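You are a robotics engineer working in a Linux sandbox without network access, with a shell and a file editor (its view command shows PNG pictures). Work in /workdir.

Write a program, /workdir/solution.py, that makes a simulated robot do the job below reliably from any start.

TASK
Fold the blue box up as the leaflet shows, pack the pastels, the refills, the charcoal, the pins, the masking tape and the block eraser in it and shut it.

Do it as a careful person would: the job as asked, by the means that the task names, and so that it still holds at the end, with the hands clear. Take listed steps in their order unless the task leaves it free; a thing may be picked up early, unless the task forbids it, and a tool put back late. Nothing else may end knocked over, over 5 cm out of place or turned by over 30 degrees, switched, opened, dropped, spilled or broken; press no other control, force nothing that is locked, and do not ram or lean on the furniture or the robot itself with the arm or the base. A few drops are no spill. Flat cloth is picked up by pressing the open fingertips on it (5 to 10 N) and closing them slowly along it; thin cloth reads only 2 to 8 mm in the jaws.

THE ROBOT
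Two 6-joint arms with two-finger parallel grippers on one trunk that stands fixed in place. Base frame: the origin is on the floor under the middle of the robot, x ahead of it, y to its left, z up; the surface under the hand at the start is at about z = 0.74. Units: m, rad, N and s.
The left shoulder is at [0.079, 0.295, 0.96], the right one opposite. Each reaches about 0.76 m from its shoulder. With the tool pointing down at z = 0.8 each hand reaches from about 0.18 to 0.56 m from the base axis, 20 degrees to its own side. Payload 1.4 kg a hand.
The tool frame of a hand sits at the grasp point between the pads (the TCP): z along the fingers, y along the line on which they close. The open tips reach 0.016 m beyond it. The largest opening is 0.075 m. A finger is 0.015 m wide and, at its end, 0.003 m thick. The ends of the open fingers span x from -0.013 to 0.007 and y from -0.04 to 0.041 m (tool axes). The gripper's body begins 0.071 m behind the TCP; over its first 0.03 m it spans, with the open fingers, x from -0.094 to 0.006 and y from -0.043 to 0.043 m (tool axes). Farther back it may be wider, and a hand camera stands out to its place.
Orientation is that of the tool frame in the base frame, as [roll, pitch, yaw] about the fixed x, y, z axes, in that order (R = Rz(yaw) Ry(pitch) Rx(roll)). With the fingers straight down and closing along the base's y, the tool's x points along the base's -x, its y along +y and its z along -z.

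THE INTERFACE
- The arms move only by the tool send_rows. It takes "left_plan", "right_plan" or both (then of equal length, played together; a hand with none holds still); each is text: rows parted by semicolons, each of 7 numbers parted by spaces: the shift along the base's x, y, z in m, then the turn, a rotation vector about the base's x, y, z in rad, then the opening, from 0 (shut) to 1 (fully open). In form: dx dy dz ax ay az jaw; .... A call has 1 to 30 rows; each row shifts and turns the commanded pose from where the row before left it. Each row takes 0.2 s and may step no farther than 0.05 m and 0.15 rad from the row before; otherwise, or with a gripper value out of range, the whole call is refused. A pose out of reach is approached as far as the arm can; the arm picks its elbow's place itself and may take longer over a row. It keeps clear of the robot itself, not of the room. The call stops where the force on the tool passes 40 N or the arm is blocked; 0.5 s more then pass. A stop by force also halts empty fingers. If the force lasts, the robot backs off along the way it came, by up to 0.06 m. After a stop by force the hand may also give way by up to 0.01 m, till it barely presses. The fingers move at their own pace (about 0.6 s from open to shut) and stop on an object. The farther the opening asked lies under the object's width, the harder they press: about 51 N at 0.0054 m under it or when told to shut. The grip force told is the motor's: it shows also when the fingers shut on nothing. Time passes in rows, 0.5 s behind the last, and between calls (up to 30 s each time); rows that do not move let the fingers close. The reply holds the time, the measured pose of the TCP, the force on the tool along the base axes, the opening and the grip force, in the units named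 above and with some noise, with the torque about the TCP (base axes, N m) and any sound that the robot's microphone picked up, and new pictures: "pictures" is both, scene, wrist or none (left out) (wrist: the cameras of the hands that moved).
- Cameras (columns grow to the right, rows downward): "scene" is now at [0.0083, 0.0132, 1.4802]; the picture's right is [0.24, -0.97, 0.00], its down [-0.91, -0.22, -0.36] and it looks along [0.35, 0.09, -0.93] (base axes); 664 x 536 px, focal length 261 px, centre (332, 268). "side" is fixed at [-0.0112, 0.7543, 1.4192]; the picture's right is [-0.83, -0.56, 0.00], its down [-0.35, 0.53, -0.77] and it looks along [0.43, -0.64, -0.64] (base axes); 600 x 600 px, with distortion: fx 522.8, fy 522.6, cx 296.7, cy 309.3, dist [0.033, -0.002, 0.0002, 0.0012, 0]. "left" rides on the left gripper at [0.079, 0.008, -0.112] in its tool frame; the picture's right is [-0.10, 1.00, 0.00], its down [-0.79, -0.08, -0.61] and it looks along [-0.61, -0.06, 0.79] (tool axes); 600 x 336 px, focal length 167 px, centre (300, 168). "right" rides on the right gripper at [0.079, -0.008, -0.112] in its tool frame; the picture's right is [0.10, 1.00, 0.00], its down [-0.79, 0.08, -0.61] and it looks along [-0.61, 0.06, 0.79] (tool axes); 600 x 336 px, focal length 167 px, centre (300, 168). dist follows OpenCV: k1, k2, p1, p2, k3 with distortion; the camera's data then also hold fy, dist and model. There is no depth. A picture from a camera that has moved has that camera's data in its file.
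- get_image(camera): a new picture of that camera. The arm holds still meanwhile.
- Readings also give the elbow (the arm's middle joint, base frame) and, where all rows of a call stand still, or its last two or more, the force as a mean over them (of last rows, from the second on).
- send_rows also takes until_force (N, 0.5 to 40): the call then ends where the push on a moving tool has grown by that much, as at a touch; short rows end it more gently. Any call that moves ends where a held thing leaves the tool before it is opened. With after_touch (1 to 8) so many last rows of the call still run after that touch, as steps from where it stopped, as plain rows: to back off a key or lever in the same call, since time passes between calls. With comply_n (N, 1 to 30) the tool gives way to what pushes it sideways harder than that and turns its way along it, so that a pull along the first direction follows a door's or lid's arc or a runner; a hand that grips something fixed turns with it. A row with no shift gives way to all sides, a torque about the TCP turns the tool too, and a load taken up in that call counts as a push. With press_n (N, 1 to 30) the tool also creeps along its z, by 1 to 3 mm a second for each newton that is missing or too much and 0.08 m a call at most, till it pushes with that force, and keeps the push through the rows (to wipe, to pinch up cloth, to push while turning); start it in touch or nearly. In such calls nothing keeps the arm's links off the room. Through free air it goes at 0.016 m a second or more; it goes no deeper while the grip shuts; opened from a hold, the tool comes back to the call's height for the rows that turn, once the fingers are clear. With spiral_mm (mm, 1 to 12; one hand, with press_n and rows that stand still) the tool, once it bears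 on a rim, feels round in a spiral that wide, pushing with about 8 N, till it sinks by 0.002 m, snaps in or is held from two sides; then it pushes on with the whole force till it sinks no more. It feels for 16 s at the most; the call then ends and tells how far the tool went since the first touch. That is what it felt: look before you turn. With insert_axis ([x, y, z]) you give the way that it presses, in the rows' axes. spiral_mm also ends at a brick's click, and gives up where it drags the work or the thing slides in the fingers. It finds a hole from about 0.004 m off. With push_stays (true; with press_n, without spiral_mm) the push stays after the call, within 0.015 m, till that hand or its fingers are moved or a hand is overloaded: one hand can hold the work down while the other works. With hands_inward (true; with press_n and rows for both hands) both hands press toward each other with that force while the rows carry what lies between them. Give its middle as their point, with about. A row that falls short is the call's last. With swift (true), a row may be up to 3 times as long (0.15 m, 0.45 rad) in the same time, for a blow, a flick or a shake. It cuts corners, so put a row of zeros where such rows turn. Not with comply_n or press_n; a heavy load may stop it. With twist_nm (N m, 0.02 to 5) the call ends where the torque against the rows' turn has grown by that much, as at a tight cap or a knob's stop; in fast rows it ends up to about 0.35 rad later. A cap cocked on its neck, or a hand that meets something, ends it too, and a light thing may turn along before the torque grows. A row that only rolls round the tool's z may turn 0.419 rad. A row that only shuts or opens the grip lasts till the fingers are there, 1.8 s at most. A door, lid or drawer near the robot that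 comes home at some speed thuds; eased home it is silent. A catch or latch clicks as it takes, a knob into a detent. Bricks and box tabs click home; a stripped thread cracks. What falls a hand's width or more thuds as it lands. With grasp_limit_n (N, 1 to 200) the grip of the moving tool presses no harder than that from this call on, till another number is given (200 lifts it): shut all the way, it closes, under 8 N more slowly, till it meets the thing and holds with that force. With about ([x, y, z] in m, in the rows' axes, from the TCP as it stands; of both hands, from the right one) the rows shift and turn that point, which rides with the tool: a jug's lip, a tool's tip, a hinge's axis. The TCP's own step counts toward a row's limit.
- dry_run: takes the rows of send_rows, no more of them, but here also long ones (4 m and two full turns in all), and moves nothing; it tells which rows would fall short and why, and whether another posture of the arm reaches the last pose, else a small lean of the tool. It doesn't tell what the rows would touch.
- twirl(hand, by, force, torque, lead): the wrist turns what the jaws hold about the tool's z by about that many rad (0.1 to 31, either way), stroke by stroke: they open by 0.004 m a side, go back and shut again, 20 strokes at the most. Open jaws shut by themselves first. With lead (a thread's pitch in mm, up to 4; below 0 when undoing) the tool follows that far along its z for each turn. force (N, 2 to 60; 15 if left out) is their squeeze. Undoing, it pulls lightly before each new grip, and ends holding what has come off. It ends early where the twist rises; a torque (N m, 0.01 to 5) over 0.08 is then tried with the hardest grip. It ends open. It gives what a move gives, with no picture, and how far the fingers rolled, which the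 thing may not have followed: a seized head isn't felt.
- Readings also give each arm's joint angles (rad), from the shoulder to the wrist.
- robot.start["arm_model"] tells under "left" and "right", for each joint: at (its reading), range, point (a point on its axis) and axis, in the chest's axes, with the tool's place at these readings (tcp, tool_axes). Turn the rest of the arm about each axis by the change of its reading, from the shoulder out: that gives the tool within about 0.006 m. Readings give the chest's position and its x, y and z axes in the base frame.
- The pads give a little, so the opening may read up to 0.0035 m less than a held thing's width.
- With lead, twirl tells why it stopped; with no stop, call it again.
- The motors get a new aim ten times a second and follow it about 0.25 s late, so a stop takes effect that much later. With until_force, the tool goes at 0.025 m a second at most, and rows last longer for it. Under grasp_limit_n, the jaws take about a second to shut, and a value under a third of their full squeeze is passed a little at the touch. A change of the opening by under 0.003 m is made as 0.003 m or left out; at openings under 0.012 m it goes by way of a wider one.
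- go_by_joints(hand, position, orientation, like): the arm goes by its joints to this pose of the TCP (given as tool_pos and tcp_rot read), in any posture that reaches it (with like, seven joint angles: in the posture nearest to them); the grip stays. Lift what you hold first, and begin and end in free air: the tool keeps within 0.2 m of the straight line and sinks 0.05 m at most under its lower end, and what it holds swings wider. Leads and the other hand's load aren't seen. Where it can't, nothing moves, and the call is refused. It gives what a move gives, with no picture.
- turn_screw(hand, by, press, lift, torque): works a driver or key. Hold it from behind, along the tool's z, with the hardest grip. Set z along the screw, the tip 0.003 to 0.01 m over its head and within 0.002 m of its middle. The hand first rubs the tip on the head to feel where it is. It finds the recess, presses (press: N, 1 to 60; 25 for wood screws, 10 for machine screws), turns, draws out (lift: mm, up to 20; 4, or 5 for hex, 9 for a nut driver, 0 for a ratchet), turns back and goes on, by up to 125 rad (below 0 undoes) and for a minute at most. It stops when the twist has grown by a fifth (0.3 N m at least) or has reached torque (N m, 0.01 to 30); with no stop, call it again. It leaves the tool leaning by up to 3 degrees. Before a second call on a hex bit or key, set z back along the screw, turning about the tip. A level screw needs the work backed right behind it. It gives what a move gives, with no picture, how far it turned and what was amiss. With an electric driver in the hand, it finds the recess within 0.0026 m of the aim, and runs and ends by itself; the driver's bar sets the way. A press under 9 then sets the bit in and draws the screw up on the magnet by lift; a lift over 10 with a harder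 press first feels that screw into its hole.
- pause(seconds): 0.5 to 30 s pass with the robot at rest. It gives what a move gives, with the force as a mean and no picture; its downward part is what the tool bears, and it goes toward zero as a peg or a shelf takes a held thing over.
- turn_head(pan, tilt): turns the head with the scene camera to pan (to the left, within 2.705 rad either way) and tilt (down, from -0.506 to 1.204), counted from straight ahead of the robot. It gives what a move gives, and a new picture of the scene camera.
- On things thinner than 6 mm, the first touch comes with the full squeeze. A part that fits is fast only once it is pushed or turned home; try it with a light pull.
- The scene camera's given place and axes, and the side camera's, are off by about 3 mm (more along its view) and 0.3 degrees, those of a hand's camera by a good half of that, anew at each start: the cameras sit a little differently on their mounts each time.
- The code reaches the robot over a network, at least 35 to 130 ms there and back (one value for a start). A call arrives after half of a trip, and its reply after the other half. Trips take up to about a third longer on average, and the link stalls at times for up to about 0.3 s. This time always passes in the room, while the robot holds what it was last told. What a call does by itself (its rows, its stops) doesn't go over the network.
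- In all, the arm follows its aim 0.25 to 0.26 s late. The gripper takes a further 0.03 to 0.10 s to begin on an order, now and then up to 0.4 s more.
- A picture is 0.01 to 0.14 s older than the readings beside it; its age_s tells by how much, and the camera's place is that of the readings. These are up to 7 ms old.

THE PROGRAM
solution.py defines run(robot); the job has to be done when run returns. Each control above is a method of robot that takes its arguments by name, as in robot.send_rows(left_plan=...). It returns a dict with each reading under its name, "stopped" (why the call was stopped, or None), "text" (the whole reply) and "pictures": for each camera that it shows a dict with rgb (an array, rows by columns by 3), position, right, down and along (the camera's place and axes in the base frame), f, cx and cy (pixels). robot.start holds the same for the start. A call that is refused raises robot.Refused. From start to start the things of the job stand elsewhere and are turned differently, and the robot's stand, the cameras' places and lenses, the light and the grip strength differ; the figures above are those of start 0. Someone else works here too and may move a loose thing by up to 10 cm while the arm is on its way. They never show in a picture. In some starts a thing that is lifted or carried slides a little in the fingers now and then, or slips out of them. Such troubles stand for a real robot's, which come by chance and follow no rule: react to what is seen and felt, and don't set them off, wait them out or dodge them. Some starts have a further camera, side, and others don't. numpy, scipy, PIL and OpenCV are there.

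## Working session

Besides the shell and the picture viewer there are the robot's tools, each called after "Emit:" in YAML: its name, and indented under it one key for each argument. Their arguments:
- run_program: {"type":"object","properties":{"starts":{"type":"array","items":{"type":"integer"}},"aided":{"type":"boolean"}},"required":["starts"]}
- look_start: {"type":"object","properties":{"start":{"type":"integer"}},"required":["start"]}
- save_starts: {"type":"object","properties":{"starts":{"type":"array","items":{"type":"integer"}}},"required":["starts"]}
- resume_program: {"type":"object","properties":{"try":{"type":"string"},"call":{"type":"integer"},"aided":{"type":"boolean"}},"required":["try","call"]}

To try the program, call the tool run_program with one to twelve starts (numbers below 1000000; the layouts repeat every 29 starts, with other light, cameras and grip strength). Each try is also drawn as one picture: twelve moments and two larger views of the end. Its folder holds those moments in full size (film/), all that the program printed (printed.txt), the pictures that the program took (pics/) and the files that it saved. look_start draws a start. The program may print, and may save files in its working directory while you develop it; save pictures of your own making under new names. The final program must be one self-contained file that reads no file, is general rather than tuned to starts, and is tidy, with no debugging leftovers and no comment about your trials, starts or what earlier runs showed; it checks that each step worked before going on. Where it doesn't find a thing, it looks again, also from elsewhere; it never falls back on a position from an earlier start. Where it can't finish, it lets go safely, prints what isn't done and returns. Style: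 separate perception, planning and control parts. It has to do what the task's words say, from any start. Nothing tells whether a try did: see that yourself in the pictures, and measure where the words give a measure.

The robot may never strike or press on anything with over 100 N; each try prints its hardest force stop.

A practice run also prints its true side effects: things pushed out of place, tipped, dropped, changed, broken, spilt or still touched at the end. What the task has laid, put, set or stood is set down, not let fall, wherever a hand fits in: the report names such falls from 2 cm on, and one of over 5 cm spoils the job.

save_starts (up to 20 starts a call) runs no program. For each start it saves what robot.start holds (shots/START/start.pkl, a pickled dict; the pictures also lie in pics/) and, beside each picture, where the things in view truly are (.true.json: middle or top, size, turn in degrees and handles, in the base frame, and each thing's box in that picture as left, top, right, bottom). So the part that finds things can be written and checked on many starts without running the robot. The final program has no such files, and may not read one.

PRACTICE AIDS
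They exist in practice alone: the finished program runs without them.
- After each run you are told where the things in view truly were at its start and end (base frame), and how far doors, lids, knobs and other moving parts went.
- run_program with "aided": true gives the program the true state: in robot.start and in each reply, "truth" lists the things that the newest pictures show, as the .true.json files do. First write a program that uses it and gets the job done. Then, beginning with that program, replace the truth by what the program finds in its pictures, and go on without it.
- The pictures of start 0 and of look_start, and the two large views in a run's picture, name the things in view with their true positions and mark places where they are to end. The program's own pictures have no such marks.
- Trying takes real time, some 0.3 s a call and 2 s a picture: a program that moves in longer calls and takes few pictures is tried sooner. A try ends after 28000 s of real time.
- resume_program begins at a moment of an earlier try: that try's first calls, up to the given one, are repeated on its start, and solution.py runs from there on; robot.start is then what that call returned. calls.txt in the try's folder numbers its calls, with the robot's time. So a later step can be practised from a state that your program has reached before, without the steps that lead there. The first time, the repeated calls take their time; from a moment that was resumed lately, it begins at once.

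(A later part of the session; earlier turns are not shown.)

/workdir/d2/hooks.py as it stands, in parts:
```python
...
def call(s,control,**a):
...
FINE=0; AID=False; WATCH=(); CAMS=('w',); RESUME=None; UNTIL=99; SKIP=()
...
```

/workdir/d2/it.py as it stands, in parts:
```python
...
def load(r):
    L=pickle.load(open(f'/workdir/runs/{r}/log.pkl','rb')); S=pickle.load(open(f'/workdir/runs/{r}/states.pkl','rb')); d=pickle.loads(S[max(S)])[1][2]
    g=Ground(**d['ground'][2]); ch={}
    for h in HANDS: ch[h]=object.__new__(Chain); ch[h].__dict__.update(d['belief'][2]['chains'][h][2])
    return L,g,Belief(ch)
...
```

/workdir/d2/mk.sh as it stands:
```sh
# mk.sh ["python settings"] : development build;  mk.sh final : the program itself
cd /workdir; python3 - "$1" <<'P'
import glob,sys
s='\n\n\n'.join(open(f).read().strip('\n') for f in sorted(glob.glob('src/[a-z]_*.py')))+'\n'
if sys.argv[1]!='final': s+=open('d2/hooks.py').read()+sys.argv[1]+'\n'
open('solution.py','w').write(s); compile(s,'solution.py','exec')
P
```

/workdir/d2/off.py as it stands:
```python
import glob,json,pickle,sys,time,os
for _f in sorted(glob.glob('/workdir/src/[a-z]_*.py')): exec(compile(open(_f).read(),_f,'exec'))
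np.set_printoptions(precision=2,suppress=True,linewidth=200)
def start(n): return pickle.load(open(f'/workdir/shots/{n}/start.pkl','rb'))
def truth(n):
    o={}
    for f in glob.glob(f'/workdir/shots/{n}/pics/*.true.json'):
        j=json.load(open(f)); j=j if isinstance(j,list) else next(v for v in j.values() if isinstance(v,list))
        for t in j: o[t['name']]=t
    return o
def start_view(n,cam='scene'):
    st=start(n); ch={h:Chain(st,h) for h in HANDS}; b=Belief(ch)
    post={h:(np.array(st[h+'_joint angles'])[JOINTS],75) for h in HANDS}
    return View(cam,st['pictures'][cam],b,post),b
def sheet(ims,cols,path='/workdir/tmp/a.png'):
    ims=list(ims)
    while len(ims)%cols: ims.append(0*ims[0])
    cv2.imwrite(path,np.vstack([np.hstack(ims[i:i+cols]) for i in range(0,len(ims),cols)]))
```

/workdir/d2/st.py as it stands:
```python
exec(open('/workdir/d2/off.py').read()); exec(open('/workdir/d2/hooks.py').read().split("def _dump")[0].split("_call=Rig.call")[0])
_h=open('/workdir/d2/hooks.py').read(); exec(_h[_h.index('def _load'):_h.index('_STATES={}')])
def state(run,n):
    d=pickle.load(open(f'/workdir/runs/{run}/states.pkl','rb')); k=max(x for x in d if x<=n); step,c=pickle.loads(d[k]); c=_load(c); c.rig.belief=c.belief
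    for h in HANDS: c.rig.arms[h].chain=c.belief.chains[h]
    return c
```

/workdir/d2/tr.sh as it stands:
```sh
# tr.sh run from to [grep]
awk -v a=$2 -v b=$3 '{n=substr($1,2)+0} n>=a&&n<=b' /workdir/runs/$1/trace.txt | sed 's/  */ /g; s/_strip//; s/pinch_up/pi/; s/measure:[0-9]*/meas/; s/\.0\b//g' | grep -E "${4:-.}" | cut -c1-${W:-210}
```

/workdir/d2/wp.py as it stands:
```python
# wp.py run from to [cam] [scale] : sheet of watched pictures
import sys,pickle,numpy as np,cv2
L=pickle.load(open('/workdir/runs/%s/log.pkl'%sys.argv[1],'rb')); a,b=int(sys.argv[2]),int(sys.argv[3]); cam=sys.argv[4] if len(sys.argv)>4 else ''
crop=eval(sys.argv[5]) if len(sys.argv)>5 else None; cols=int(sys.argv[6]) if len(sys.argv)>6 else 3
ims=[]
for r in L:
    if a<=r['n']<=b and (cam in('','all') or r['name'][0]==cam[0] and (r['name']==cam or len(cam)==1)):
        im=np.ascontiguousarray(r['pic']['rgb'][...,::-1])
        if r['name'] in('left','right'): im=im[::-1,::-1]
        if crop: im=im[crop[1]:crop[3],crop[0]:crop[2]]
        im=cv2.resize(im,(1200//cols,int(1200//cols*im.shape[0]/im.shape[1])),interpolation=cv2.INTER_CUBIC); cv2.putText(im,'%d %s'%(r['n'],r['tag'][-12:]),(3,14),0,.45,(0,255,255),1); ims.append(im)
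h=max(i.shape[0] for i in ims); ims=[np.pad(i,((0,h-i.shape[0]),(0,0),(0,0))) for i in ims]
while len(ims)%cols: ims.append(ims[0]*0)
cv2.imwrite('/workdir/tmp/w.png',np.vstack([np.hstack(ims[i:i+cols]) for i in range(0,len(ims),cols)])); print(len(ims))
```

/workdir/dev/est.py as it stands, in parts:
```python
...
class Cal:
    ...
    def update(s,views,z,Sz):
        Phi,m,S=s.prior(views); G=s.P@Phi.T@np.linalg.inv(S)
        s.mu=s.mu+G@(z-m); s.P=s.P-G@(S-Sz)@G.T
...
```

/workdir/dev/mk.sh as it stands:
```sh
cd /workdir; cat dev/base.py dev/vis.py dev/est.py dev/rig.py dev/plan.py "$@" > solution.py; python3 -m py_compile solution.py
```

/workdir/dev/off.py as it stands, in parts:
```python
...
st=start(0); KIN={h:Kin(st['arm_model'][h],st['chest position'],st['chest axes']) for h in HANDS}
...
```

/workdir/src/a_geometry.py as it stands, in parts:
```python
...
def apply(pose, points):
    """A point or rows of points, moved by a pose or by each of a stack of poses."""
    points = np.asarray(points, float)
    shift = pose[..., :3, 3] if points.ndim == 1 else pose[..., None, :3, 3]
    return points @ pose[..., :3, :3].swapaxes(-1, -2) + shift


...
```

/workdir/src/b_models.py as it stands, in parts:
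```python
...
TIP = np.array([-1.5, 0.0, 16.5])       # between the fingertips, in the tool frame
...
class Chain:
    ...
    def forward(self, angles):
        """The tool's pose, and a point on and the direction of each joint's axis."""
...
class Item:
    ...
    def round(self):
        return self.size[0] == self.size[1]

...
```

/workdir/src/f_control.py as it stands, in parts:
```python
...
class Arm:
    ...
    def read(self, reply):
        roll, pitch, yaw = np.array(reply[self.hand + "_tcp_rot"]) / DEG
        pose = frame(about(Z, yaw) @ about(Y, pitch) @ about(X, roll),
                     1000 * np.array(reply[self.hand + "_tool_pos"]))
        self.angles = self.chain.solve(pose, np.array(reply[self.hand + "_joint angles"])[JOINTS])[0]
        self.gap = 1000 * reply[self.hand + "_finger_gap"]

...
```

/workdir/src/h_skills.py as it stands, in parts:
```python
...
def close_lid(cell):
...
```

View /workdir/tmp/w.png

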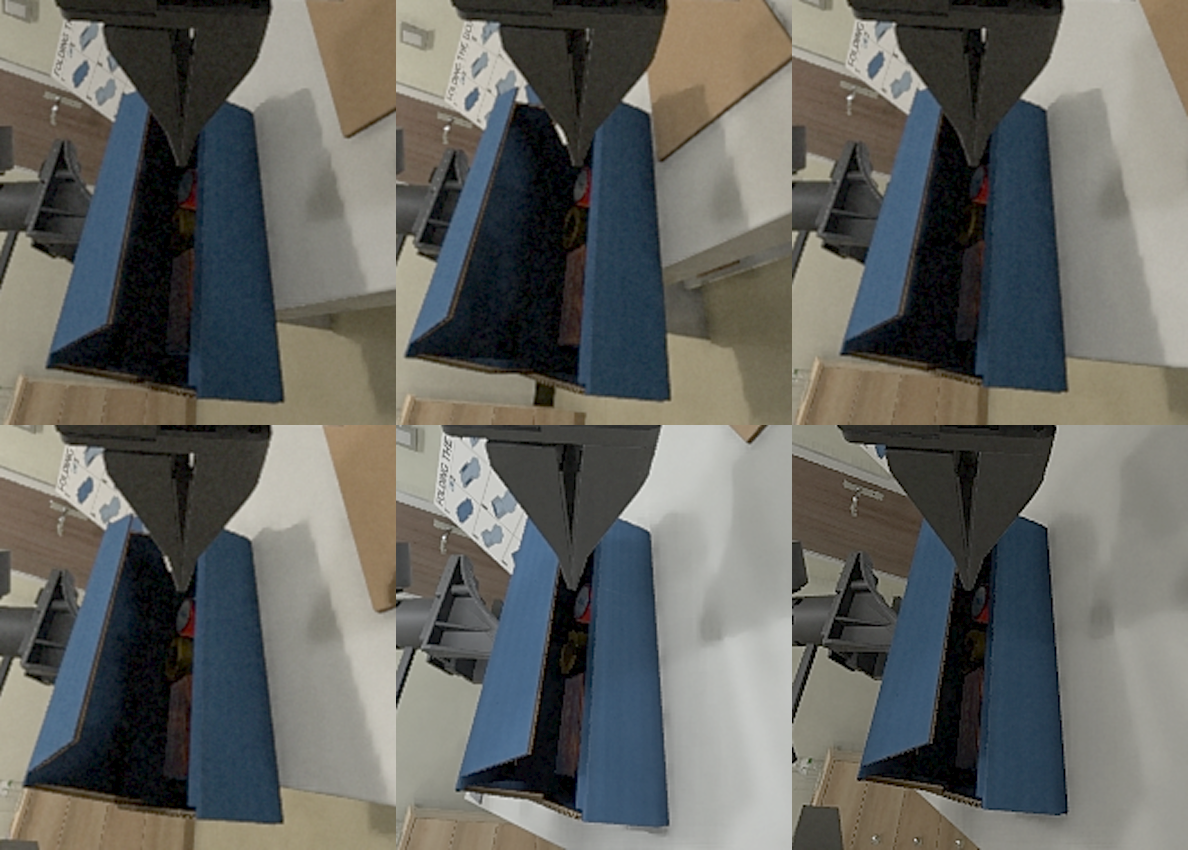

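```bash
cd /workdir; python3 - <<'E'
import pickle,numpy as np,glob,re
for r in sorted(glob.glob('/workdir/runs/11[0-7]*')+glob.glob('/workdir/runs/12[4-9]*')):
  try: L=pickle.load(open(r+'/log.pkl','rb'))
  except Exception: continue
  last={}
  for e in L:
    if e['tag'].startswith('close_lid') and e['name']=='right':
        print(r[-12:],[last.get(k) for k in ('left lid wing','left side','right lid wing','right side','lid flap')],'->',e['truth'].get('blue box lid',{}).get('now')); break
    last.update({k[9:]:v['now'] for k,v in e['truth'].items() if 'now' in v})
E
cat > tmp/x1.py <<'E'
RESUME=('129_start184',746,0); WATCH=('close_lid',); CAMS=('scene','left'); FINE=2
def x(c):
    c.rig.call('turn_head',pan=-0.2,tilt=1.2); close_lid(c); return True
STEPS=[('x',x)]
E
bash d2/mk.sh "$(cat tmp/x1.py)"; python3 -c "import solution" && echo ok
```

```text
117_start124 [87.0, 89.3, 87.9, 89.3, 62.8] -> 65.0
117_start150 [88.8, 89.1, 88.0, 89.1, 61.6] -> 65.6
117_start151 [90.5, 89.3, 84.2, 89.2, 63.4] -> 64.1
117_start152 [89.5, 89.1, 85.9, 89.1, 64.5] -> 65.1
117_start172 [85.6, 89.1, 88.0, 89.1, 61.8] -> 65.6
117_start174 [86.8, 89.3, 84.4, 89.2, 63.1] -> 64.4
117_start175 [90.4, 89.1, 87.2, 89.1, 62.3] -> 66.0
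117_start177 [88.1, 89.2, 89.1, 89.3, 64.0] -> 66.4
124_start185 [90.0, 89.1, 88.4, 89.1, 72.7] -> 67.3
124_start187 [86.7, 89.1, 89.4, 89.1, 63.8] -> 65.4
124_start188 [84.8, 89.1, 88.3, 89.1, 61.8] -> 64.7
124_start191 [86.6, 89.1, 87.4, 89.1, 62.9] -> 65.2
124_start192 [89.2, 89.1, 87.6, 89.1, 62.8] -> 66.2
124_start193 [89.1, 89.2, 86.0, 89.2, 62.3] -> 65.1
126_start190 [87.5, 89.3, 86.8, 89.3, 61.9] -> 65.0
127_start189 [88.8, 89.1, 86.8, 89.5, 60.9] -> 64.7
128_start189 [88.8, 89.1, 86.9, 89.3, 61.8] -> 64.9
129_start184 [86.2, 89.0, 89.9, 90.1, 54.8] -> 60.5
ok
```

Emit:
resume_program:
  try: "129_start184"
  call: 746
  aided: true

```text
start 184: the program ran to its end; ended at 1664 s after 87 calls; force stops 0; side effects: none; picture: runs/130_start184/film.png
truly, at the start (base frame, m): blue box middle [0.499, -0.008, 0.741], turned 2.0 degrees; pastels middle [0.362, 0.369, 0.753], turned -64.0 degrees; blue box inside top [0.499, -0.006, 0.743], turned 2.0 degrees; refills middle [0.41, -0.303, 0.753], turned -89.0 degrees; charcoal middle [0.441, 0.4, 0.753], turned -74.0 degrees; pins middle [0.495, -0.307, 0.753], turned -99.0 degrees; masking tape middle [0.52, 0.431, 0.754], turned -65.0 degrees; block eraser middle [0.58, -0.311, 0.753], turned -90.0 degrees; blue box left lid wing middle [0.381, 0.181, 0.741], turned to 0.0 degrees (shut 90.0, open 0.0); blue box left back ear middle [0.375, 0.084, 0.741], turned to 0.0 degrees (shut 90.0, open 0.0); blue box lid middle [0.491, 0.182, 0.741], turned to 0.0 degrees (shut 90.0, open 0.0); blue box left side middle [0.379, -0.013, 0.741], turned to 0.0 degrees (shut 90.0, open 0.0); blue box lid flap middle [0.487, 0.27, 0.741], turned to 0.0 degrees (shut 90.0, open 0.0); blue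 box back wall middle [0.495, 0.09, 0.741], turned to -0.0 degrees (shut 90.0, open 0.0); cork pad middle [0.495, -0.307, 0.742], turned -93.0 degrees; felt pad middle [0.441, 0.4, 0.742], turned -68.0 degrees
truly, at the end (base frame, m): blue box middle [0.355, -0.122, 0.741], turned 4.0 degrees; pastels middle [0.311, -0.099, 0.751], turned 4.0 degrees; blue box inside top [0.355, -0.12, 0.743], turned 4.0 degrees; refills middle [0.399, -0.134, 0.751], turned 4.0 degrees; charcoal middle [0.314, -0.151, 0.751], turned 4.0 degrees; pins middle [0.415, -0.091, 0.751], turned -125.0 degrees; masking tape middle [0.372, -0.078, 0.752], turned -60.0 degrees; block eraser middle [0.401, -0.164, 0.751], turned 9.0 degrees; blue box wall top middle [0.36, -0.192, 0.789], turned to 78.1 degrees (shut 90.0, open 0.0); felt pad middle [0.441, 0.4, 0.742], turned -68.0 degrees; blue box front wall middle [0.36, -0.196, 0.765], turned to 89.5 degrees (shut 90.0, open 0.0); blue box inner wall middle [0.359, -0.189, 0.767], turned to 100.8 degrees (shut 90.0, open 0.0); cork pad middle [0.495, -0.307, 0.742], turned -93.0 degrees; blue box left side middle [0.258, -0.128, 0.765], turned to 89.0 degrees (shut 90.0, open 0.0); blue box left lid wing middle [0.256, -0.033, 0.851], turned to 86.5 degrees (shut 90.0, open 0.0)
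truly, parts that move: blue box left lid wing turns from 90 (shut) to 0 (open) degrees: 0 at the start, 0 to 86.5 on the way, 86.5 at the end; blue box left back ear turns from 90 (shut) to 0 (open) degrees: 0 at the start, 0 to 90.1 on the way, 90.1 at the end; blue box lid turns from 90 (shut) to 0 (open) degrees: 0 at the start, 0 to 68 on the way, 42.5 at the end; blue box left side turns from 90 (shut) to 0 (open) degrees: 0 at the start, 0 to 89.1 on the way, 89 at the end; blue box lid flap turns from 90 (shut) to 0 (open) degrees: 0 at the start, 0 to 59.8 on the way, 51.7 at the end; blue box back wall turns from 90 (shut) to 0 (open) degrees: -0 at the start, -0 to 90.6 on the way, 49 at the end; blue box right lid wing turns from 90 (shut) to 0 (open) degrees: 89.9 at the start, 89.9 to 89.9 on the way, 89.9 at the end; blue box right back ear turns from 90 (shut) to 0 (open) degrees: 78.6 at the start, 78.6 to 103.7 on the way, 89.3 at the end
| 0@746 | END@831 t=1664 cpu=2
```

```bash
cd /workdir; W=230 bash d2/tr.sh 130_start184 746 900 | sed 's/close_lid://; s/ G[0-9]*//g' | cut -c1-215; python3 d2/wp.py 130_start184 790 831 s "(230,280,430,430)" 4
```

```text
#746 STEP 0 x
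#747 LidClose room 20 hand=left cost=0 tilt=0 
#750 see hold_front_wall:2718 r 181/190 box 354,-91,-3 (err -3.8,0.2,0.4) !top=90/79 
#755 see 2750 l 83/83 box 357,-90,-2 (err -1.4,-0.3,0.8) !top=90/79 !inn=96/102 
#758 2751 |l 3,151,29.8 3,142,52.1 g24.2 F-1,1,3 |r -7,-66,26.6 -7,-75,26.7 g8.7 F2,2,6 |box 358,-90,741 y-3 t0 fro=90 top=79 inn=102 bac=36 lid=15 fla=55 nw=86 fw=90
#761 2751 |l -0,158,30.6 -0,149,52.8 g24.2 F4,-1,-5 |box 358,-90,741 y-3 t0 
#764 2751 |l -3,161,33.7 -3,151,55.9 g24.2 F3,-1,-6 |box 358,-90,741 y-3 t0 
#767 2753 |l -6,145,32.2 -6,127,74.4 g45.9 F4,1,-5 |r -6,-67,26.2 -6,-76,26.2 g8.7 F-7,-1,9 |box 358,-90,742 y-3 t0 pas 316,-65,752 y-3 t0 cha 314,-115,751 y-3 t0 pin 420,-68,751 y-131 t0 mas 380,-51,752 y-67 t0 b
#770 2753 |l -3,117,31.7 -3,93,89 g62.3 F2,2,-4 |r -6,-66,26.5 -6,-75,26.5 g8.7 F-1,0,9 |box 358,-91,741 y-3 t0 pas 316,-65,751 y-2 t0 bac=68 lid=20 fbe=89
#773 2753 |l -0,83,27.4 -1,56,90 g68.2 F-3,4,4 |r -7,-65,26.3 -7,-74,26.3 g8.7 F-4,-2,8 |box 358,-91,741 y-3 t0 bac=89 lid=24
#776 2753 |l 2,81,28.1 1,51,89.8 g68.5 F0,1,-3 |r -7,-64,26.2 -7,-73,26.2 g8.7 F-1,-2,9 |box 358,-91,741 y-3 t0 bac=90 lid=27 nbe=90
#779 2753 |l 2,83,30.8 0,47,89 g68.2 F1,1,-2 |r -7,-64,26.2 -7,-73,26.2 g8.7 F-2,-2,10 |box 358,-91,741 y-3 t0 lid=32
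#782 2754 |l -2,85,28.1 -2,48,85.5 g68.2 F-3,4,2 |r -6,-41,36.8 -6,-71,31.1 g29.8 F5,-0,-2 |box 357,-88,741 y-2 t0 pas 315,-62,751 y-2 t0 ref 400,-104,751 y-2 t0 cha 314,-112,751 y-2 t0 pin 420,-64,751 y-131 t0 mas
#785 2754 |l -4,87,28.7 -5,44,85.6 g71.3 F1,2,-2 |r -5,-50,53.9 -6,-73,34.8 g29.8 F-1,-3,2 |box 355,-90,741 y-1 t0 pas 313,-65,751 y0 t0 ref 398,-105,751 y-1 t0 cha 312,-115,751 y-1 t0 pin 417,-65,751 y-129 t0 mas 
#788 2754 |l -4,88,29 -5,44,85 g71.3 F2,2,-3 |r -5,-56,61 -5,-73,36.5 g29.8 F-5,-1,3 |box 355,-90,741 y0 t0 ref 398,-105,751 y0 t0 cha 312,-115,751 y0 t0 
#791 2755 |l -5,88,29.9 -6,36,79.1 g71.3 F-0,2,-2 |r -4,-56,60.6 -5,-73,36.2 g29.5 F-2,0,2 |box 355,-90,741 y0 t0 pas 312,-66,751 y0 t0 cha 312,-116,751 y0 t0 pin 416,-64,751 y-129 t0 mas 375,-49,752 y-64 t0 lid=50
#794 2755 |l -7,89,35.2 -9,29,73.5 g71.3 F0,2,1 |r -5,-57,60.2 -6,-74,35.8 g29.5 F4,-3,-3 |box 354,-90,741 y1 t0 pas 311,-66,751 y1 t0 ref 397,-105,751 y1 t0 cha 311,-117,751 y1 t0 pin 415,-64,751 y-128 t0 mas 374,
#797 2756 |r 0,-91,59.5 0,-108,35.3 g29.5 F-4,2,3 |box 354,-90,741 y1 t0 
#800 2756 |r -5,-121,82.3 g0 F-4,3,3 |box 354,-90,741 y1 t0 
#803 2756 |r -5,-119,84.9 g0 F4,-4,-3 |box 354,-90,741 y1 t0 mas 373,-49,752 y-64 t0 
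#804 see 2758 r 190/251 box 351,-86,0 (err -2.6,4.4,-0.8) !top=90/78 lid=63/60 s0.80
#807 2762 |l -7,84,34.9 -8,30,71.7 g65.4 F5,-3,0 |r -5,-81,97 g0 F3,-2,-3 |box 353,-90,741 y1 t0 pas 310,-66,751 y1 t0 ref 396,-105,751 y1 t0 pin 414,-64,751 y-128 t0 
#810 2764 |l -10,77,37.2 -10,24,75.9 g65.4 F-2,2,3 |box 353,-99,741 y2 t0 pas 309,-76,751 y2 t0 ref 396,-113,751 y2 t0 cha 311,-127,751 y2 t0 pin 413,-72,751 y-127 t0 mas 371,-57,752 y-63 t0 blo 397,-143,751 y7 t0 l
#813 2764 |l -8,76,35.9 -8,23,74.7 g65.4 F-5,3,3 |box 353,-100,741 y2 t0 pas 309,-77,751 y2 t0 ref 396,-114,751 y2 t0 cha 311,-128,751 y2 t0 pin 414,-72,751 y-127 t0 mas 371,-58,752 y-63 t0 blo 397,-144,751 y7 t0 li
#816 2765 |l -8,76,34.2 -9,23,72.6 g65.4 F-5,3,4 |r -6,-70,78.9 g0 F-3,1,3 |box 353,-100,741 y2 t0 mas 372,-58,752 y-63 t0 lid=55
#819 2765 |l -9,75,34.5 -9,22,73.1 g65.4 F-3,5,4 |r -7,-53,83.4 g0 F3,-4,-5 |box 353,-100,741 y2 t0 ref 396,-115,751 y2 t0 pin 414,-73,751 y-127 t0 mas 372,-58,752 y-62 t0 blo 397,-145,751 y7 t0 fla=56
#822 2765 |l -7,72,38.1 -8,15,70.7 g65.4 F-4,6,5 |r -5,-56,67.9 g0 F-4,2,3 |box 354,-107,741 y2 t0 pas 311,-84,751 y2 t0 ref 398,-121,751 y2 t0 cha 312,-135,751 y2 t0 pin 415,-79,751 y-127 t0 mas 373,-64,752 y-62 
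#825 2766 |l -7,79,40.2 -8,21,64.4 g62.6 F-4,3,5 |r -2,-84,63.1 g0 F-3,3,3 |box 354,-107,741 y2 t0 lid=62 fla=57
#828 2766 |l -8,82,41.1 -10,22,59.1 g62.6 F-3,3,8 |r -4,-95,68.2 g0 F1,1,-5 |box 354,-107,741 y2 t0 lid=68 fla=52
#831 2767 |l -11,111,71.8 -13,38,90 g74.7 F2,-1,-3 |r -2,-110,89.3 g0 F0,0,-2 |box 354,-121,741 y4 t0 pas 310,-100,751 y4 t0 ref 398,-134,751 y4 t0 cha 314,-151,751 y4 t0 pin 414,-91,751 y-125 t0 mas 371,-78,752 y
16
```

View /workdir/tmp/w.png

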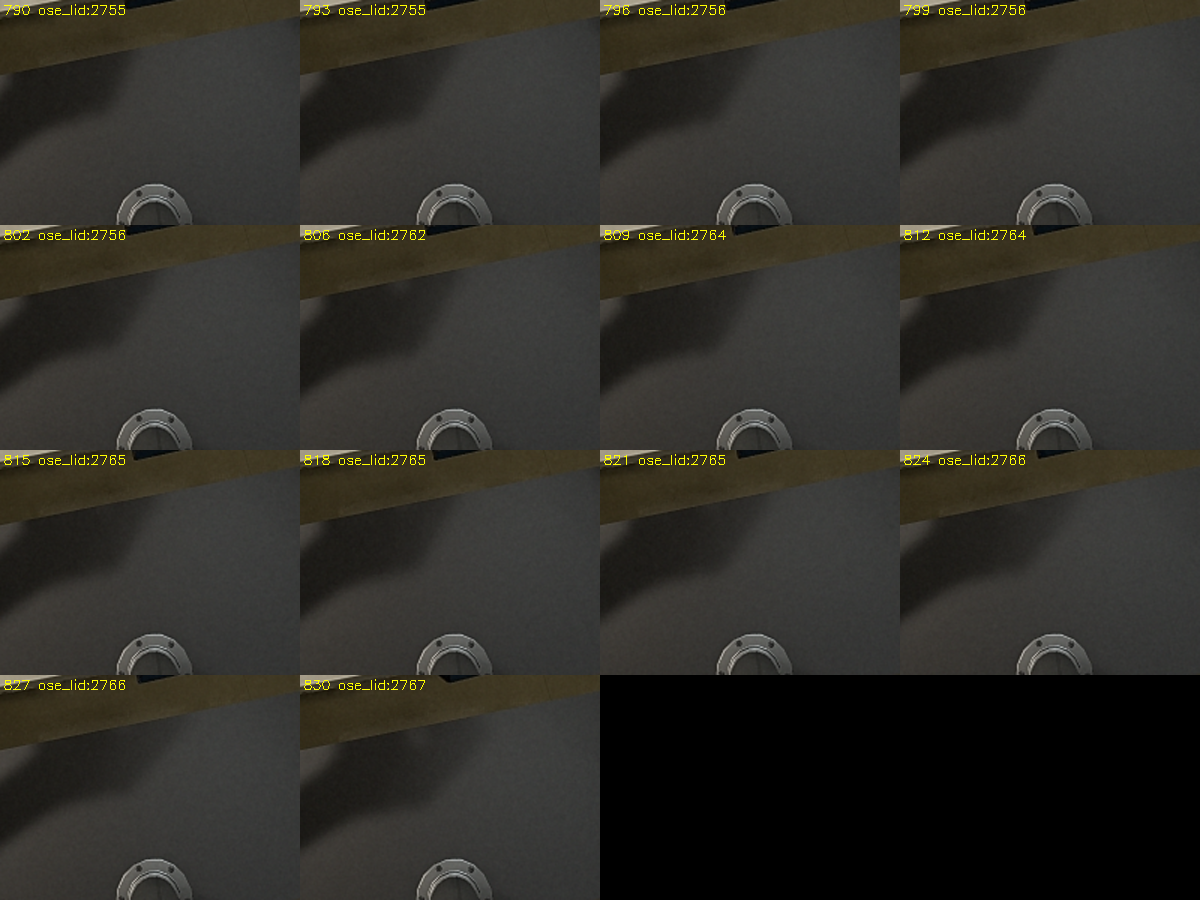

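```bash
cd /workdir; cat > tmp/t8.py <<'E'
exec(open('/workdir/d2/st.py').read())
c=state('124_start184',483); ch=c.belief.chains['left']
for r in ['124_start187','124_start188','124_start191','124_start192','126_start190','128_start189','117_start151','129_start184','130_start184']:
    S=pickle.load(open(f'/workdir/runs/{r}/sag.pkl','rb')); k=0
    print(r)
    for h,n,w,a,cmd,ex,aim,sag,want,wr in S:
        if h=='left' and w.startswith('close_lid') and k<6:
            k+=1; d=apply(ch.forward(a)[0],TIP)-apply(ch.forward(want)[0],TIP)
            print('  ',n,w[-2:],'miss',d.round(),'mrad',((a-want)*1e3).round(),'sag',(sag*1e3).round(),'q',a.round(2))
            if w[-2:] in('99',): break
E
python3 tmp/t8.py | cut -c1-190
```

```text
124_start187
   695 23 miss [ 0. -1. -2.] mrad [  3.  26. -37.  55.  -8. -51.] sag [ 11. -10. -12.  -3.  -7.   2.] q [ 0.01  0.66  2.07  0.36  0.45 -0.04]
   697 24 miss [-2. -1.  5.] mrad [ -1.   0.  -8.  15. -28.  -7.] sag [  9. -26.  10. -36.  -2.  33.] q [ 0.21  0.75  2.19 -0.28  0.47  0.45]
   698 24 miss [-1. -1.  2.] mrad [  0.   4.  -3.  -2. -17.   5.] sag [  9. -26.  14. -44.  12.  36.] q [ 0.21  0.75  2.2  -0.3   0.48  0.46]
   707 37 miss [-0. -0. -2.] mrad [  4.  -9.  31. -43.  15.  29.] sag [  9. -28.  16. -43.  21.  34.] q [0.62 0.66 1.84 0.17 1.12 0.72]
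   708 37 miss [ 1. -2.  3.] mrad [  0. -10.  14. -28.  -5.  15.] sag [  7. -23.   0. -21.  13.  20.] q [0.62 0.66 1.82 0.18 1.1  0.7 ]
124_start188
   695 23 miss [ 4.  1. -1.] mrad [  1.   7. -21.   7.   8.   2.] sag [-1. -2. -8.  7. -5. -5.] q [-0.1   0.93  1.56  1.08  0.45 -0.44]
   697 24 miss [-2.  1. -1.] mrad [ -3.   9.  -5.  16.  -5. -17.] sag [ -1.  -6.   4.   3. -10.  -6.] q [ 0.07  0.91  1.79  0.52  0.38 -0.05]
   698 24 miss [ 1. -0.  0.] mrad [ -1.   3.  -6.   6.  -6. -10.] sag [  1. -11.   7.  -5.  -7.   3.] q [ 0.08  0.91  1.78  0.51  0.38 -0.04]
   704 37 miss [ 1.  5. -5.] mrad [-0. -2.  6.  3. 35.  1.] sag [  1. -13.  10.  -7.  -4.   8.] q [0.52 0.69 1.77 0.37 1.   0.56]
   705 37 miss [-1. -1.  1.] mrad [ -2.  -3.  10. -14. -15.   2.] sag [  1. -12.   7.  -9. -22.   7.] q [0.52 0.69 1.77 0.35 0.95 0.56]
124_start191
   664 23 miss [-1.  1.  1.] mrad [ -1.  15. -32.  70. -13. -67.] sag [  7. -12.  -5.  -5. -13.   2.] q [0.   0.67 2.07 0.33 0.41 0.16]
   666 24 miss [-1.  1.  4.] mrad [ -4.  -2.  -8.  27. -24. -16.] sag [  7. -21.  15. -48.  -5.  43.] q [ 0.19  0.77  2.18 -0.32  0.46  0.65]
   667 24 miss [-1. -0.  1.] mrad [ -2.   2.  -1.  -0. -12.   5.] sag [  9. -19.  19. -61.   7.  50.] q [ 0.19  0.78  2.18 -0.34  0.47  0.67]
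   674 37 miss [ 5. -3. -0.] mrad [  4.  -6.  19. -49.  24.  37.] sag [ 10. -21.  19. -61.  13.  48.] q [0.6  0.7  1.78 0.2  1.1  0.88]
   675 37 miss [ 2. -4.  4.] mrad [  1.  -4.   4. -25. -10.  26.] sag [  9. -18.  10. -36.   1.  29.] q [0.6  0.7  1.76 0.23 1.06 0.87]
124_start192
   797 23 miss [-0.  1.  1.] mrad [ -2.  24. -39.  73. -10. -73.] sag [  6. -10.  -9.  -7. -16.   6.] q [-0.06  0.72  1.96  0.62  0.41 -0.16]
   799 24 miss [-1. -2.  7.] mrad [  2.  -7. -10.  28. -24. -13.] sag [  7. -24.  15. -51. -10.  50.] q [ 0.14  0.78  2.1  -0.05  0.42  0.36]
   800 24 miss [ 0. -0.  3.] mrad [ -2.  -1.  -3.   2. -13.  -1.] sag [  6. -21.  20. -65.   2.  56.] q [ 0.13  0.79  2.11 -0.08  0.43  0.37]
   808 37 miss [ 3. -1. -3.] mrad [  2.  -5.  26. -51.  17.  42.] sag [  7. -20.  21. -66.   9.  57.] q [0.55 0.7  1.79 0.28 1.05 0.69]
   809 37 miss [ 3. -4.  3.] mrad [ -2.  -3.   9. -32. -14.  21.] sag [  6. -18.   8. -40.   0.  36.] q [0.55 0.7  1.77 0.3  1.02 0.67]
126_start190
   642 47 miss [2. 0. 1.] mrad [ -2.  23. -46.  74. -17. -64.] sag [  5. -17. -12.   4. -13.   0.] q [-0.02  0.62  2.19  0.2   0.42  0.17]
   644 48 miss [-0.  0.  6.] mrad [ -5.  -8.  -5.  15. -25. -13.] sag [  6. -31.  16. -41.  -3.  38.] q [ 0.18  0.75  2.27 -0.42  0.48  0.62]
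   645 48 miss [0. 1. 3.] mrad [ -4.  -4.  -1.   4. -12.  -1.] sag [  8. -27.  18. -48.   9.  45.] q [ 0.18  0.75  2.27 -0.43  0.49  0.63]
   654 61 miss [ 6.  1. -2.] mrad [ -3.  -5.  23. -47.  20.  25.] sag [ 10. -25.  19. -50.  15.  45.] q [0.59 0.67 1.83 0.19 1.12 0.82]
   655 61 miss [ 0. -2.  3.] mrad [ -3.  -6.  10. -20. -16.  17.] sag [ 12. -23.   7. -27.   5.  33.] q [0.59 0.67 1.82 0.22 1.08 0.81]
128_start189
   686 50 miss [ 1.  1. -2.] mrad [ -1.  32. -45.  68.  -4. -66.] sag [  2.  -8. -13.   2. -13.  -3.] q [-0.02  0.74  1.92  0.57  0.39 -0.12]
   688 51 miss [-1. -0.  5.] mrad [ -3.  -0. -14.  33. -24. -19.] sag [  3. -27.  14. -39. -10.  37.] q [ 0.16  0.78  2.08 -0.07  0.39  0.37]
   689 51 miss [-1. -1.  2.] mrad [  0.   0.   2.  -5. -13.   9.] sag [  4. -27.  21. -55.   2.  46.] q [ 0.16  0.78  2.09 -0.1   0.4   0.4 ]
   696 64 miss [ 3. -2. -1.] mrad [  2.  -9.  28. -52.  15.  37.] sag [  4. -27.  21. -53.   8.  42.] q [0.58 0.68 1.79 0.23 1.03 0.72]
   697 64 miss [ 1. -3.  3.] mrad [ -0. -12.  21. -41. -10.  19.] sag [  3. -22.   7. -27.   1.  23.] q [0.57 0.68 1.78 0.24 1.   0.7 ]
117_start151
   805 11 miss [-2. -1.  1.] mrad [ 7. -8. -0. 14. 11.  6.] sag [ 7. -9.  3.  3.  1. 14.] q [-0.01  0.57  2.28  0.07  0.46  0.34]
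   807 12 miss [-2. -1.  1.] mrad [  2.   3.   6. -17.  -9.  12.] sag [ 2. -5.  3. -5. -5. 11.] q [ 0.18  0.76  2.31 -0.5   0.52  0.73]
   808 12 miss [ 1. -0.  1.] mrad [ 1. -4. -4. 11. -1. -2.] sag [ 1. -6. -0.  3. -1.  4.] q [ 0.18  0.75  2.3  -0.47  0.53  0.72]
   815 25 miss [ 4.  3. -3.] mrad [ 0. -2.  1.  1. 32. -2.] sag [ 1. -4.  2. -2. -0.  5.] q [0.58 0.68 1.81 0.26 1.15 0.86]
   816 25 miss [ 0. -0.  0.] mrad [ -2.  -2.   9. -14.  -6.   4.] sag [  1.  -3.   2.  -2. -16.   6.] q [0.57 0.68 1.82 0.25 1.11 0.86]
129_start184
   753 50 miss [ -0. -11. -18.] mrad [ 36.  66. -25. -43.   3.  13.] sag [ 48.  13. -74.  21.  64.  58.] q [ 0.03  0.73  2.    0.45  0.36 -0.12]
   755 51 miss [  4. -11.  -5.] mrad [  25.   38.    5. -146.   -8.  109.] sag [ 26. -26. -59.  47.  62.  51.] q [ 0.2   0.78  2.15 -0.27  0.37  0.42]
   756 51 miss [ 1. -5. -2.] mrad [ 11.  17.  -0. -54.  -5.  38.] sag [ 14. -46. -61. 120.  66.  -4.] q [ 0.18  0.76  2.15 -0.18  0.37  0.35]
   764 64 miss [-3.  8.  1.] mrad [  9. -51.  54. -17.  58.  -4.] sag [  8. -54. -61. 147.  69. -23.] q [0.62 0.56 1.97 0.13 1.06 0.68]
   765 64 miss [-6. -1.  5.] mrad [  7. -27.  34. -21.  -6.  13.] sag [  4. -29. -88. 155.  40. -21.] q [0.62 0.58 1.95 0.13 1.   0.7 ]
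   787 50 miss [ -3. -17. -10.] mrad [  45.   38.   40. -206.    1.  129.] sag [ 40.  -3. -56.  14.  55.  49.] q [ 0.28  0.66  2.14 -0.14  0.37  0.42]
130_start184
   754 50 miss [ -2. -11. -18.] mrad [ 38.  68. -27. -36.   3.   9.] sag [ 49.  12. -71.  18.  64.  55.] q [ 0.03  0.74  1.98  0.47  0.36 -0.13]
   758 51 miss [  4. -11.  -4.] mrad [  25.   31.    5. -137.   -3.  100.] sag [ 26. -29. -55.  40.  63.  50.] q [ 0.2   0.78  2.15 -0.26  0.37  0.41]
   761 51 miss [ 2. -4. -3.] mrad [  9.  20.   5. -77.  -5.  48.] sag [ 14. -44. -57. 108.  64.   0.] q [ 0.18  0.77  2.15 -0.2   0.37  0.36]
   807 64 miss [-4.  7.  2.] mrad [  9. -49.  55. -23.  48.  -5.] sag [  9. -55. -60. 146.  67. -24.] q [0.61 0.56 1.98 0.12 1.05 0.69]
   810 64 miss [-6.  1.  5.] mrad [  6. -32.  35. -16.  -1.  11.] sag [  5. -30. -88. 158.  43. -22.] q [0.61 0.57 1.96 0.13 1.01 0.7 ]
```

```bash
cd /workdir; cat > tmp/t8.py <<'E'
import pickle,numpy as np,glob
for r in ['124_start184','124_start186']:
    S=pickle.load(open(f'/workdir/runs/{r}/sag.pkl','rb'))
    for H in ('left','right'):
        print(r,H,' '.join('%d:%d'%(n,abs(sag[0])*1e3+abs(sag[1:]).max()*0) for h,n,w,a,cmd,ex,aim,sag,want,wr in S[::4] if h==H and n>400))
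for r in sorted(glob.glob('/workdir/runs/124*')+glob.glob('/workdir/runs/117*')):
    S=pickle.load(open(r+'/sag.pkl','rb')); tr=open(r+'/trace.txt').read()
    print(r[-12:],[[round(1e3*np.median([s[7][j] for s in S[-40:] if s[0]==H])) for j in range(6)] for H in ('left','right')],'short',tr.count('SHORT'),'stops',tr.count('STOP'))
E
python3 tmp/t8.py; grep -n "SHORT" runs/124_start184/trace.txt | cut -c1-230; grep -rn "go_by_joints" dev/*.py d2/*.py src_bak_080/* 2>/dev/null | head -5; grep -l go_by_joints runs/*/calls.txt | head
```

```text
124_start184 left 416:1 428:2 455:10 462:1 474:12 511:61 533:0 541:47 553:2 591:9 630:28 662:8 680:27 694:30 702:53 718:19 732:23 741:12 749:26 757:48 765:43 790:15 804:25 812:43
124_start184 right 406:2 439:0 485:2 498:3 517:2 564:2 578:3 602:1 617:4 641:1 652:1 668:2 686:1 708:2 724:2 774:4 780:2 796:4
124_start186 left 433:10 446:3 453:12 481:1 493:2 555:2 585:10 599:7 607:2 645:0 660:5 685:12 696:6 723:7 739:9 749:8 757:4 765:7 781:4 795:3 803:1 810:2 833:2 840:10 855:5 871:1
124_start186 right 402:3 415:2 421:1 464:3 470:2 505:1 521:1 527:1 543:0 561:2 577:4 623:6 634:6 673:7 708:0 730:2 772:3 787:3 819:7 825:5 846:3 861:1
117_start124 [[1, -7, 0, -9, -8, 1], [-1, 1, -6, 3, -2, 1]] short 0 stops 2
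117_start150 [[3, -13, -4, -5, -5, 2], [4, -1, 1, 7, 15, 8]] short 0 stops 1
117_start151 [[2, -4, 2, 0, -1, 6], [2, -1, -13, 18, -5, 2]] short 0 stops 4
117_start152 [[9, -16, 1, -12, -10, 3], [-2, -1, 1, 3, 14, 2]] short 0 stops 1
117_start172 [[3, -3, 2, -7, -1, 4], [-2, -1, -2, 2, -1, -5]] short 0 stops 0
117_start174 [[2, -13, 10, -21, -8, 7], [-3, -4, -5, 6, 3, -3]] short 0 stops 3
117_start175 [[10, -12, 2, -7, -4, 13], [1, 2, -3, 0, 4, 3]] short 0 stops 1
117_start177 [[7, -17, 0, -14, -6, 15], [-5, 0, 0, -1, 12, 2]] short 0 stops 4
124_start184 [[23, -22, -32, -5, 58, 75], [-2, 0, -4, 2, 7, -8]] short 6 stops 3
124_start185 [[-7, -4, 19, -29, -27, -7], [1, 0, 1, 5, 9, -10]] short 1 stops 10
124_start186 [[3, -21, 1, -15, -22, 11], [-5, 2, -1, 3, 9, -1]] short 9 stops 3
124_start187 [[9, -13, -7, -7, 1, 2], [0, 1, 4, -10, 14, 6]] short 0 stops 1
124_start188 [[-1, -8, 2, 2, -6, -2], [2, -2, 1, 4, -2, -2]] short 0 stops 0
124_start189 [[7, -20, 2, -14, -10, 15], [-2, 1, -3, 6, 10, 1]] short 0 stops 1
124_start190 [[5, -10, -10, 3, -13, -3], [-1, 4, -7, 9, 8, 0]] short 0 stops 1
124_start191 [[8, -16, 3, -13, -5, 2], [1, -6, 6, 0, 7, 0]] short 0 stops 1
124_start192 [[7, -17, 4, -15, -10, 12], [-2, -4, 1, 3, 9, 3]] short 1 stops 3
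124_start193 [[9, -7, -1, -11, -2, 5], [1, 0, -3, 1, 2, 0]] short 0 stops 4
184:#490 SHORT sweep_over:2578 [('left hand out of reach, approached as far as the arm can', 'row 15 (row 15: the arm would meet the other arm; short by 0.011 m and 0.035 rad)')] 17 rows; apart 27 [[0.446, 0.825, 1.202, 1.013, 1.3
186:#491 SHORT let_go:2340 [('left hand out of reach, approached as far as the arm can', 'row 2 (row 2: the arm would meet the other arm; short by 0.018 m and 0.052 rad)')] 7 rows; apart 28 [[0.45, 0.85, 1.191, 1.053, 1.332, -1.22
187:#492 SHORT let_go:2340 [('right hand out of reach, approached as far as the arm can', 'row 1 (row 1: the arm would meet the other arm; short by 0.006 m and 0.035 rad)')] 9 rows; apart 28 [[0.45, 0.851, 1.19, 1.059, 1.332, -1.2
188:#493 SHORT let_go:2340 [('left hand out of reach, approached as far as the arm can', 'row 2 (row 2: the arm would meet the other arm; short by 0.018 m and 0.052 rad)')] 8 rows; apart 25 [[0.454, 0.879, 1.176, 1.097, 1.324, -1.
194:#506 SHORT sweep_over:2578 [('left hand out of reach, approached as far as the arm can', 'row 14 (row 14: the arm would meet the other arm; short by 0.016 m and 0.052 rad)')] 16 rows; apart 26 [[0.456, 0.829, 1.197, 1.01, 1.34
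196:#507 SHORT let_go:2340 [('left hand out of reach, approached as far as the arm can', 'row 2 (row 2: the arm would meet the other arm; short by 0.023 m and 0.07 rad)')] 7 rows; apart 30 [[0.456, 0.863, 1.184, 1.052, 1.329, -1.2
runs/094_start0/calls.txt
```

```bash
cd /workdir; grep -n -B2 -A3 go_by_joints runs/094_start0/calls.txt | cut -c1-200 | head -20; cut -c1-330 runs/094_start0/printed.txt | head -30; grep -h SHORT runs/124_start18[5]/trace.txt runs/124_start192/trace.txt | cut -c1-260
```

```text
13-13 20.4 s send_rows
14-14 21.6 s send_rows
15:15 22.4 s go_by_joints
start L [0.3327 0.2142 0.9538] [-3.138  0.005  3.133] F [0.1, 0.5, 0.0] R [ 0.2761 -0.4405  0.9525] [-3.14  -0.012  3.133] None [] t 0.0
press L [0.3299 0.1346 0.7594] [-3.14  -0.007  3.127] F [-1.7, 0.3, 13.8] R [ 0.276  -0.4405  0.9525] [-3.14  -0.012  3.133] None [] t 2.8
press L [0.3286 0.1356 0.7579] [ 3.136 -0.016  3.13 ] F [0.2, -0.6, 26.5] R [ 0.276  -0.4405  0.9525] [-3.14  -0.012  3.133] None [] t 4.4
meet L [0.3285 0.1359 0.7578] [ 3.135 -0.016  3.131] F [1.3, -1.6, 25.4] R [0.3375 0.011  0.8645] [ 3.129e+00 -3.000e-03 -3.138e+00] None [('right hand out of reach, approached as far as the arm can', 'row 15 (row 15: the arm would meet the other arm; short by 0.03 m and 0.0 rad)')] t 8.0
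time_s: 8.0
left_tool_pos: [0.3285, 0.1359, 0.7578]
left_tcp_rot: [3.135, -0.016, 3.131]
left_ft_force: [1.3, -1.6, 25.4]
left_wrist_torque: [0.87, -0.15, -0.09]
left_finger_gap: 0.0746
left_grip_force: 0.0
left_joint angles: [0.485, 0.632, 0.0, 1.948, 0.578, 1.569, 0.475]
left_elbow: [0.2162, 0.2182, 1.173]
right_tool_pos: [0.3375, 0.011, 0.8645]
right_tcp_rot: [3.129, -0.003, -3.138]
right_ft_force: [-5.4, -6.2, 0.2]
right_wrist_torque: [0.07, -0.01, 0.05]
right_finger_gap: 0.075
right_grip_force: 0.0
right_joint angles: [0.764, 0.744, 0.0, 1.267, 1.126, 1.559, 0.761]
right_elbow: [0.2029, -0.163, 1.1539]
right hand out of reach, approached as far as the arm can: row 15 (row 15: the arm would meet the other arm; short by 0.03 m and 0.0 rad)
left joints allow a turn about the tool's z of: [0.0, -1.571]
right joints allow a turn about the tool's z of: [1.222, 0.0]
chest position: [-0.0001, -0.0002, 0.96]
chest axes: [[1.0, 0.0, 0.0003], [0.0, 1.0, 0.0002], [-0.0003, -0.0002, 1.0]]
head pan, tilt: [0.237, 1.201]
zero L [0.3284 0.1359 0.7577] [ 3.135 -0.016  3.132] F [0.6, -1.4, 26.4] R [0.3358 0.0097 0.8648] [ 3.134 -0.011  3.141] None [] t 9.2
back10 L [0.3283 0.136  0.7577] [ 3.135 -0.016  3.132] F [0.5, -1.3, 26.6] R [ 0.3334 -0.0016  0.8616] [-3.137 -0.024  3.128] None [] t 10.4
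back10 L [0.3283 0.136  0.7577] [ 3.135 -0.016  3.132] F [0.9, -1.2, 26.7] R [ 0.3332 -0.0108  0.8615] [-3.137 -0.024  3.126] None [] t 11.6
#817 SHORT lift_lid:2706 [('left hand out of reach, approached as far as the arm can', "row 1 (row 1: the arm can't take that pose from this posture; short by 0.0 m and 0.052 rad)")] 5 rows; apart 209 [[0.418, 0.115, 2.249, 0.375, 1.64, 0.429], [0.416, 0.593, 
#104 SHORT let_go:2340 [('right hand out of reach, approached as far as the arm can', "row 1 (row 1: the arm can't take that pose from this posture; short by 0.0 m and 0.07 rad)")] 7 rows; apart 327 [[-0.538, 0.075, 1.669, 1.444, 1.586, -0.551], [0.628, 0.66, 
```

```bash
cd /workdir; tail -12 runs/094_start0/printed.txt | cut -c1-330; tail -22 runs/094_start0/solution.py | cut -c1-220
```

```text
left_finger_gap: 0.075
left_grip_force: 0.1
left_joint angles: [0.483, 0.606, 0.0, 1.951, 0.578, 1.569, 0.475]
left_elbow: [0.211, 0.2209, 1.1772]
right_tool_pos: [0.4621, -0.1126, 0.8596]
right_tcp_rot: [3.14, -0.016, 3.14]
right_ft_force: [-7.2, -2.1, -1.1]
right_wrist_torque: [-0.02, -0.02, 0.01]
right_finger_gap: 0.075
right_grip_force: 0.0
right_joint angles: [0.394, 0.953, 0.0, 0.913, 1.292, 1.564, 0.398]
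right_elbow: [0.2771, -
import numpy as np
def show(tag,r):
    print(tag,'L',np.round(r['left_tool_pos'],4),np.round(r['left_tcp_rot'],3),'F',r['left_ft_force'],'R',np.round(r['right_tool_pos'],4),np.round(r['right_tcp_rot'],3),r['stopped'],[(k,v) for k,v in r.items() if 'reach'
def rows(*rs): return '; '.join(' '.join(map(str,r)) for r in rs)
Z=[0,0,0,0,0,0,1]
def run(robot):
    show('start',robot.start)
    # left presses on the table
    r=robot.send_rows(left_plan=rows(*[[0,-0.02,-0.04,0,0,0,1]]*4,*[[0,0,-0.008,0,0,0,1]]*5,Z,Z)); show('press',r)
    r=robot.send_rows(left_plan=rows(*[[0,0,-0.002,0,0,0,1]]*3,Z,Z)); show('press',r)
    r=robot.send_rows(right_plan=rows(*[[0.01,0.02,-0.015,0,0,0,1]]*6,*[[0,0.04,0,0,0,0,1]]*14),left_plan=rows(*[Z]*20)); show('meet',r); print(r['text'][:1500])
    r=robot.send_rows(right_plan=rows(Z,Z,Z),left_plan=rows(Z,Z,Z)); show('zero',r)
    for k in range(4):
        r=robot.send_rows(right_plan=rows([0,-0.01,0,0,0,0,1],Z,Z)); show('back10',r)
    r=robot.send_rows(left_plan=rows([0,0,0.01,0,0,0,1],Z,Z)); show('left up10',r)
    r=robot.send_rows(left_plan=rows([0,0,0.01,0,0,0,1],Z,Z)); show('left up10',r)
    r=robot.send_rows(right_plan=rows(*[[0.04,-0.02,0.0,0,0,0,1]]*14)); show('far',r)
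    for k in range(3):
        r=robot.send_rows(right_plan=rows([-0.01,0,0,0,0,0,1],Z,Z)); show('back10',r)
    r=robot.go_by_joints(hand='right',position=r['right_tool_pos'],orientation=r['right_tcp_rot']); show('gbj',r); print(r['text'][:600])
```

```bash
cd /workdir; grep -E "^(far|back10|gbj|left up)" runs/094_start0/printed.txt | cut -c1-300
```

```text
back10 L [0.3283 0.136  0.7577] [ 3.135 -0.016  3.132] F [0.5, -1.3, 26.6] R [ 0.3334 -0.0016  0.8616] [-3.137 -0.024  3.128] None [] t 10.4
back10 L [0.3283 0.136  0.7577] [ 3.135 -0.016  3.132] F [0.9, -1.2, 26.7] R [ 0.3332 -0.0108  0.8615] [-3.137 -0.024  3.126] None [] t 11.6
back10 L [0.3283 0.136  0.7577] [ 3.135 -0.016  3.132] F [1.0, -1.5, 26.0] R [ 0.3333 -0.0206  0.8615] [-3.137 -0.023  3.126] None [] t 12.8
back10 L [0.3283 0.136  0.7576] [ 3.135 -0.016  3.132] F [1.1, -1.8, 26.1] R [ 0.3333 -0.0307  0.8614] [-3.137 -0.023  3.126] None [] t 14.0
left up10 L [0.3302 0.1345 0.76  ] [ 3.14  -0.005  3.131] F [3.7, -2.9, 7.1] R [ 0.3334 -0.0307  0.8614] [-3.137 -0.023  3.126] None [] t 15.1
left up10 L [0.3322 0.1337 0.7654] [-3.136  0.007  3.133] F [1.7, -1.9, -4.1] R [ 0.3334 -0.0307  0.8615] [-3.137 -0.023  3.126] None [] t 16.3
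far L [0.3322 0.1338 0.7656] [-3.137  0.005  3.133] F [1.1, -1.5, -2.6] R [ 0.5326 -0.0956  0.8586] [3.072 0.153 3.119] None [('right hand out of reach, approached as far as the arm can', 'row 5 (row 5: joint 4 at its end (1 is at the shoulder); short by 0.046 m and 0.0 rad)')] t 18.0
back10 L [0.3322 0.1338 0.7656] [-3.137  0.007  3.133] F [1.2, -0.5, -3.3] R [ 0.494  -0.1072  0.8565] [3.121 0.033 3.129] None [] t 19.2
back10 L [0.3322 0.1337 0.7657] [-3.137  0.007  3.133] F [2.5, -1.2, -2.9] R [ 0.4723 -0.113   0.8601] [ 3.141 -0.016  3.135] None [] t 20.4
back10 L [0.3323 0.1337 0.7658] [-3.137  0.007  3.133] F [1.5, -1.8, -2.7] R [ 0.4619 -0.1125  0.8596] [-3.141 -0.018  3.138] None [] t 21.6
gbj L [0.3323 0.1337 0.7658] [-3.137  0.007  3.133] F [2.0, -1.0, -3.0] R [ 0.4621 -0.1126  0.8596] [ 3.14  -0.016  3.14 ] None [] t 22.4
```

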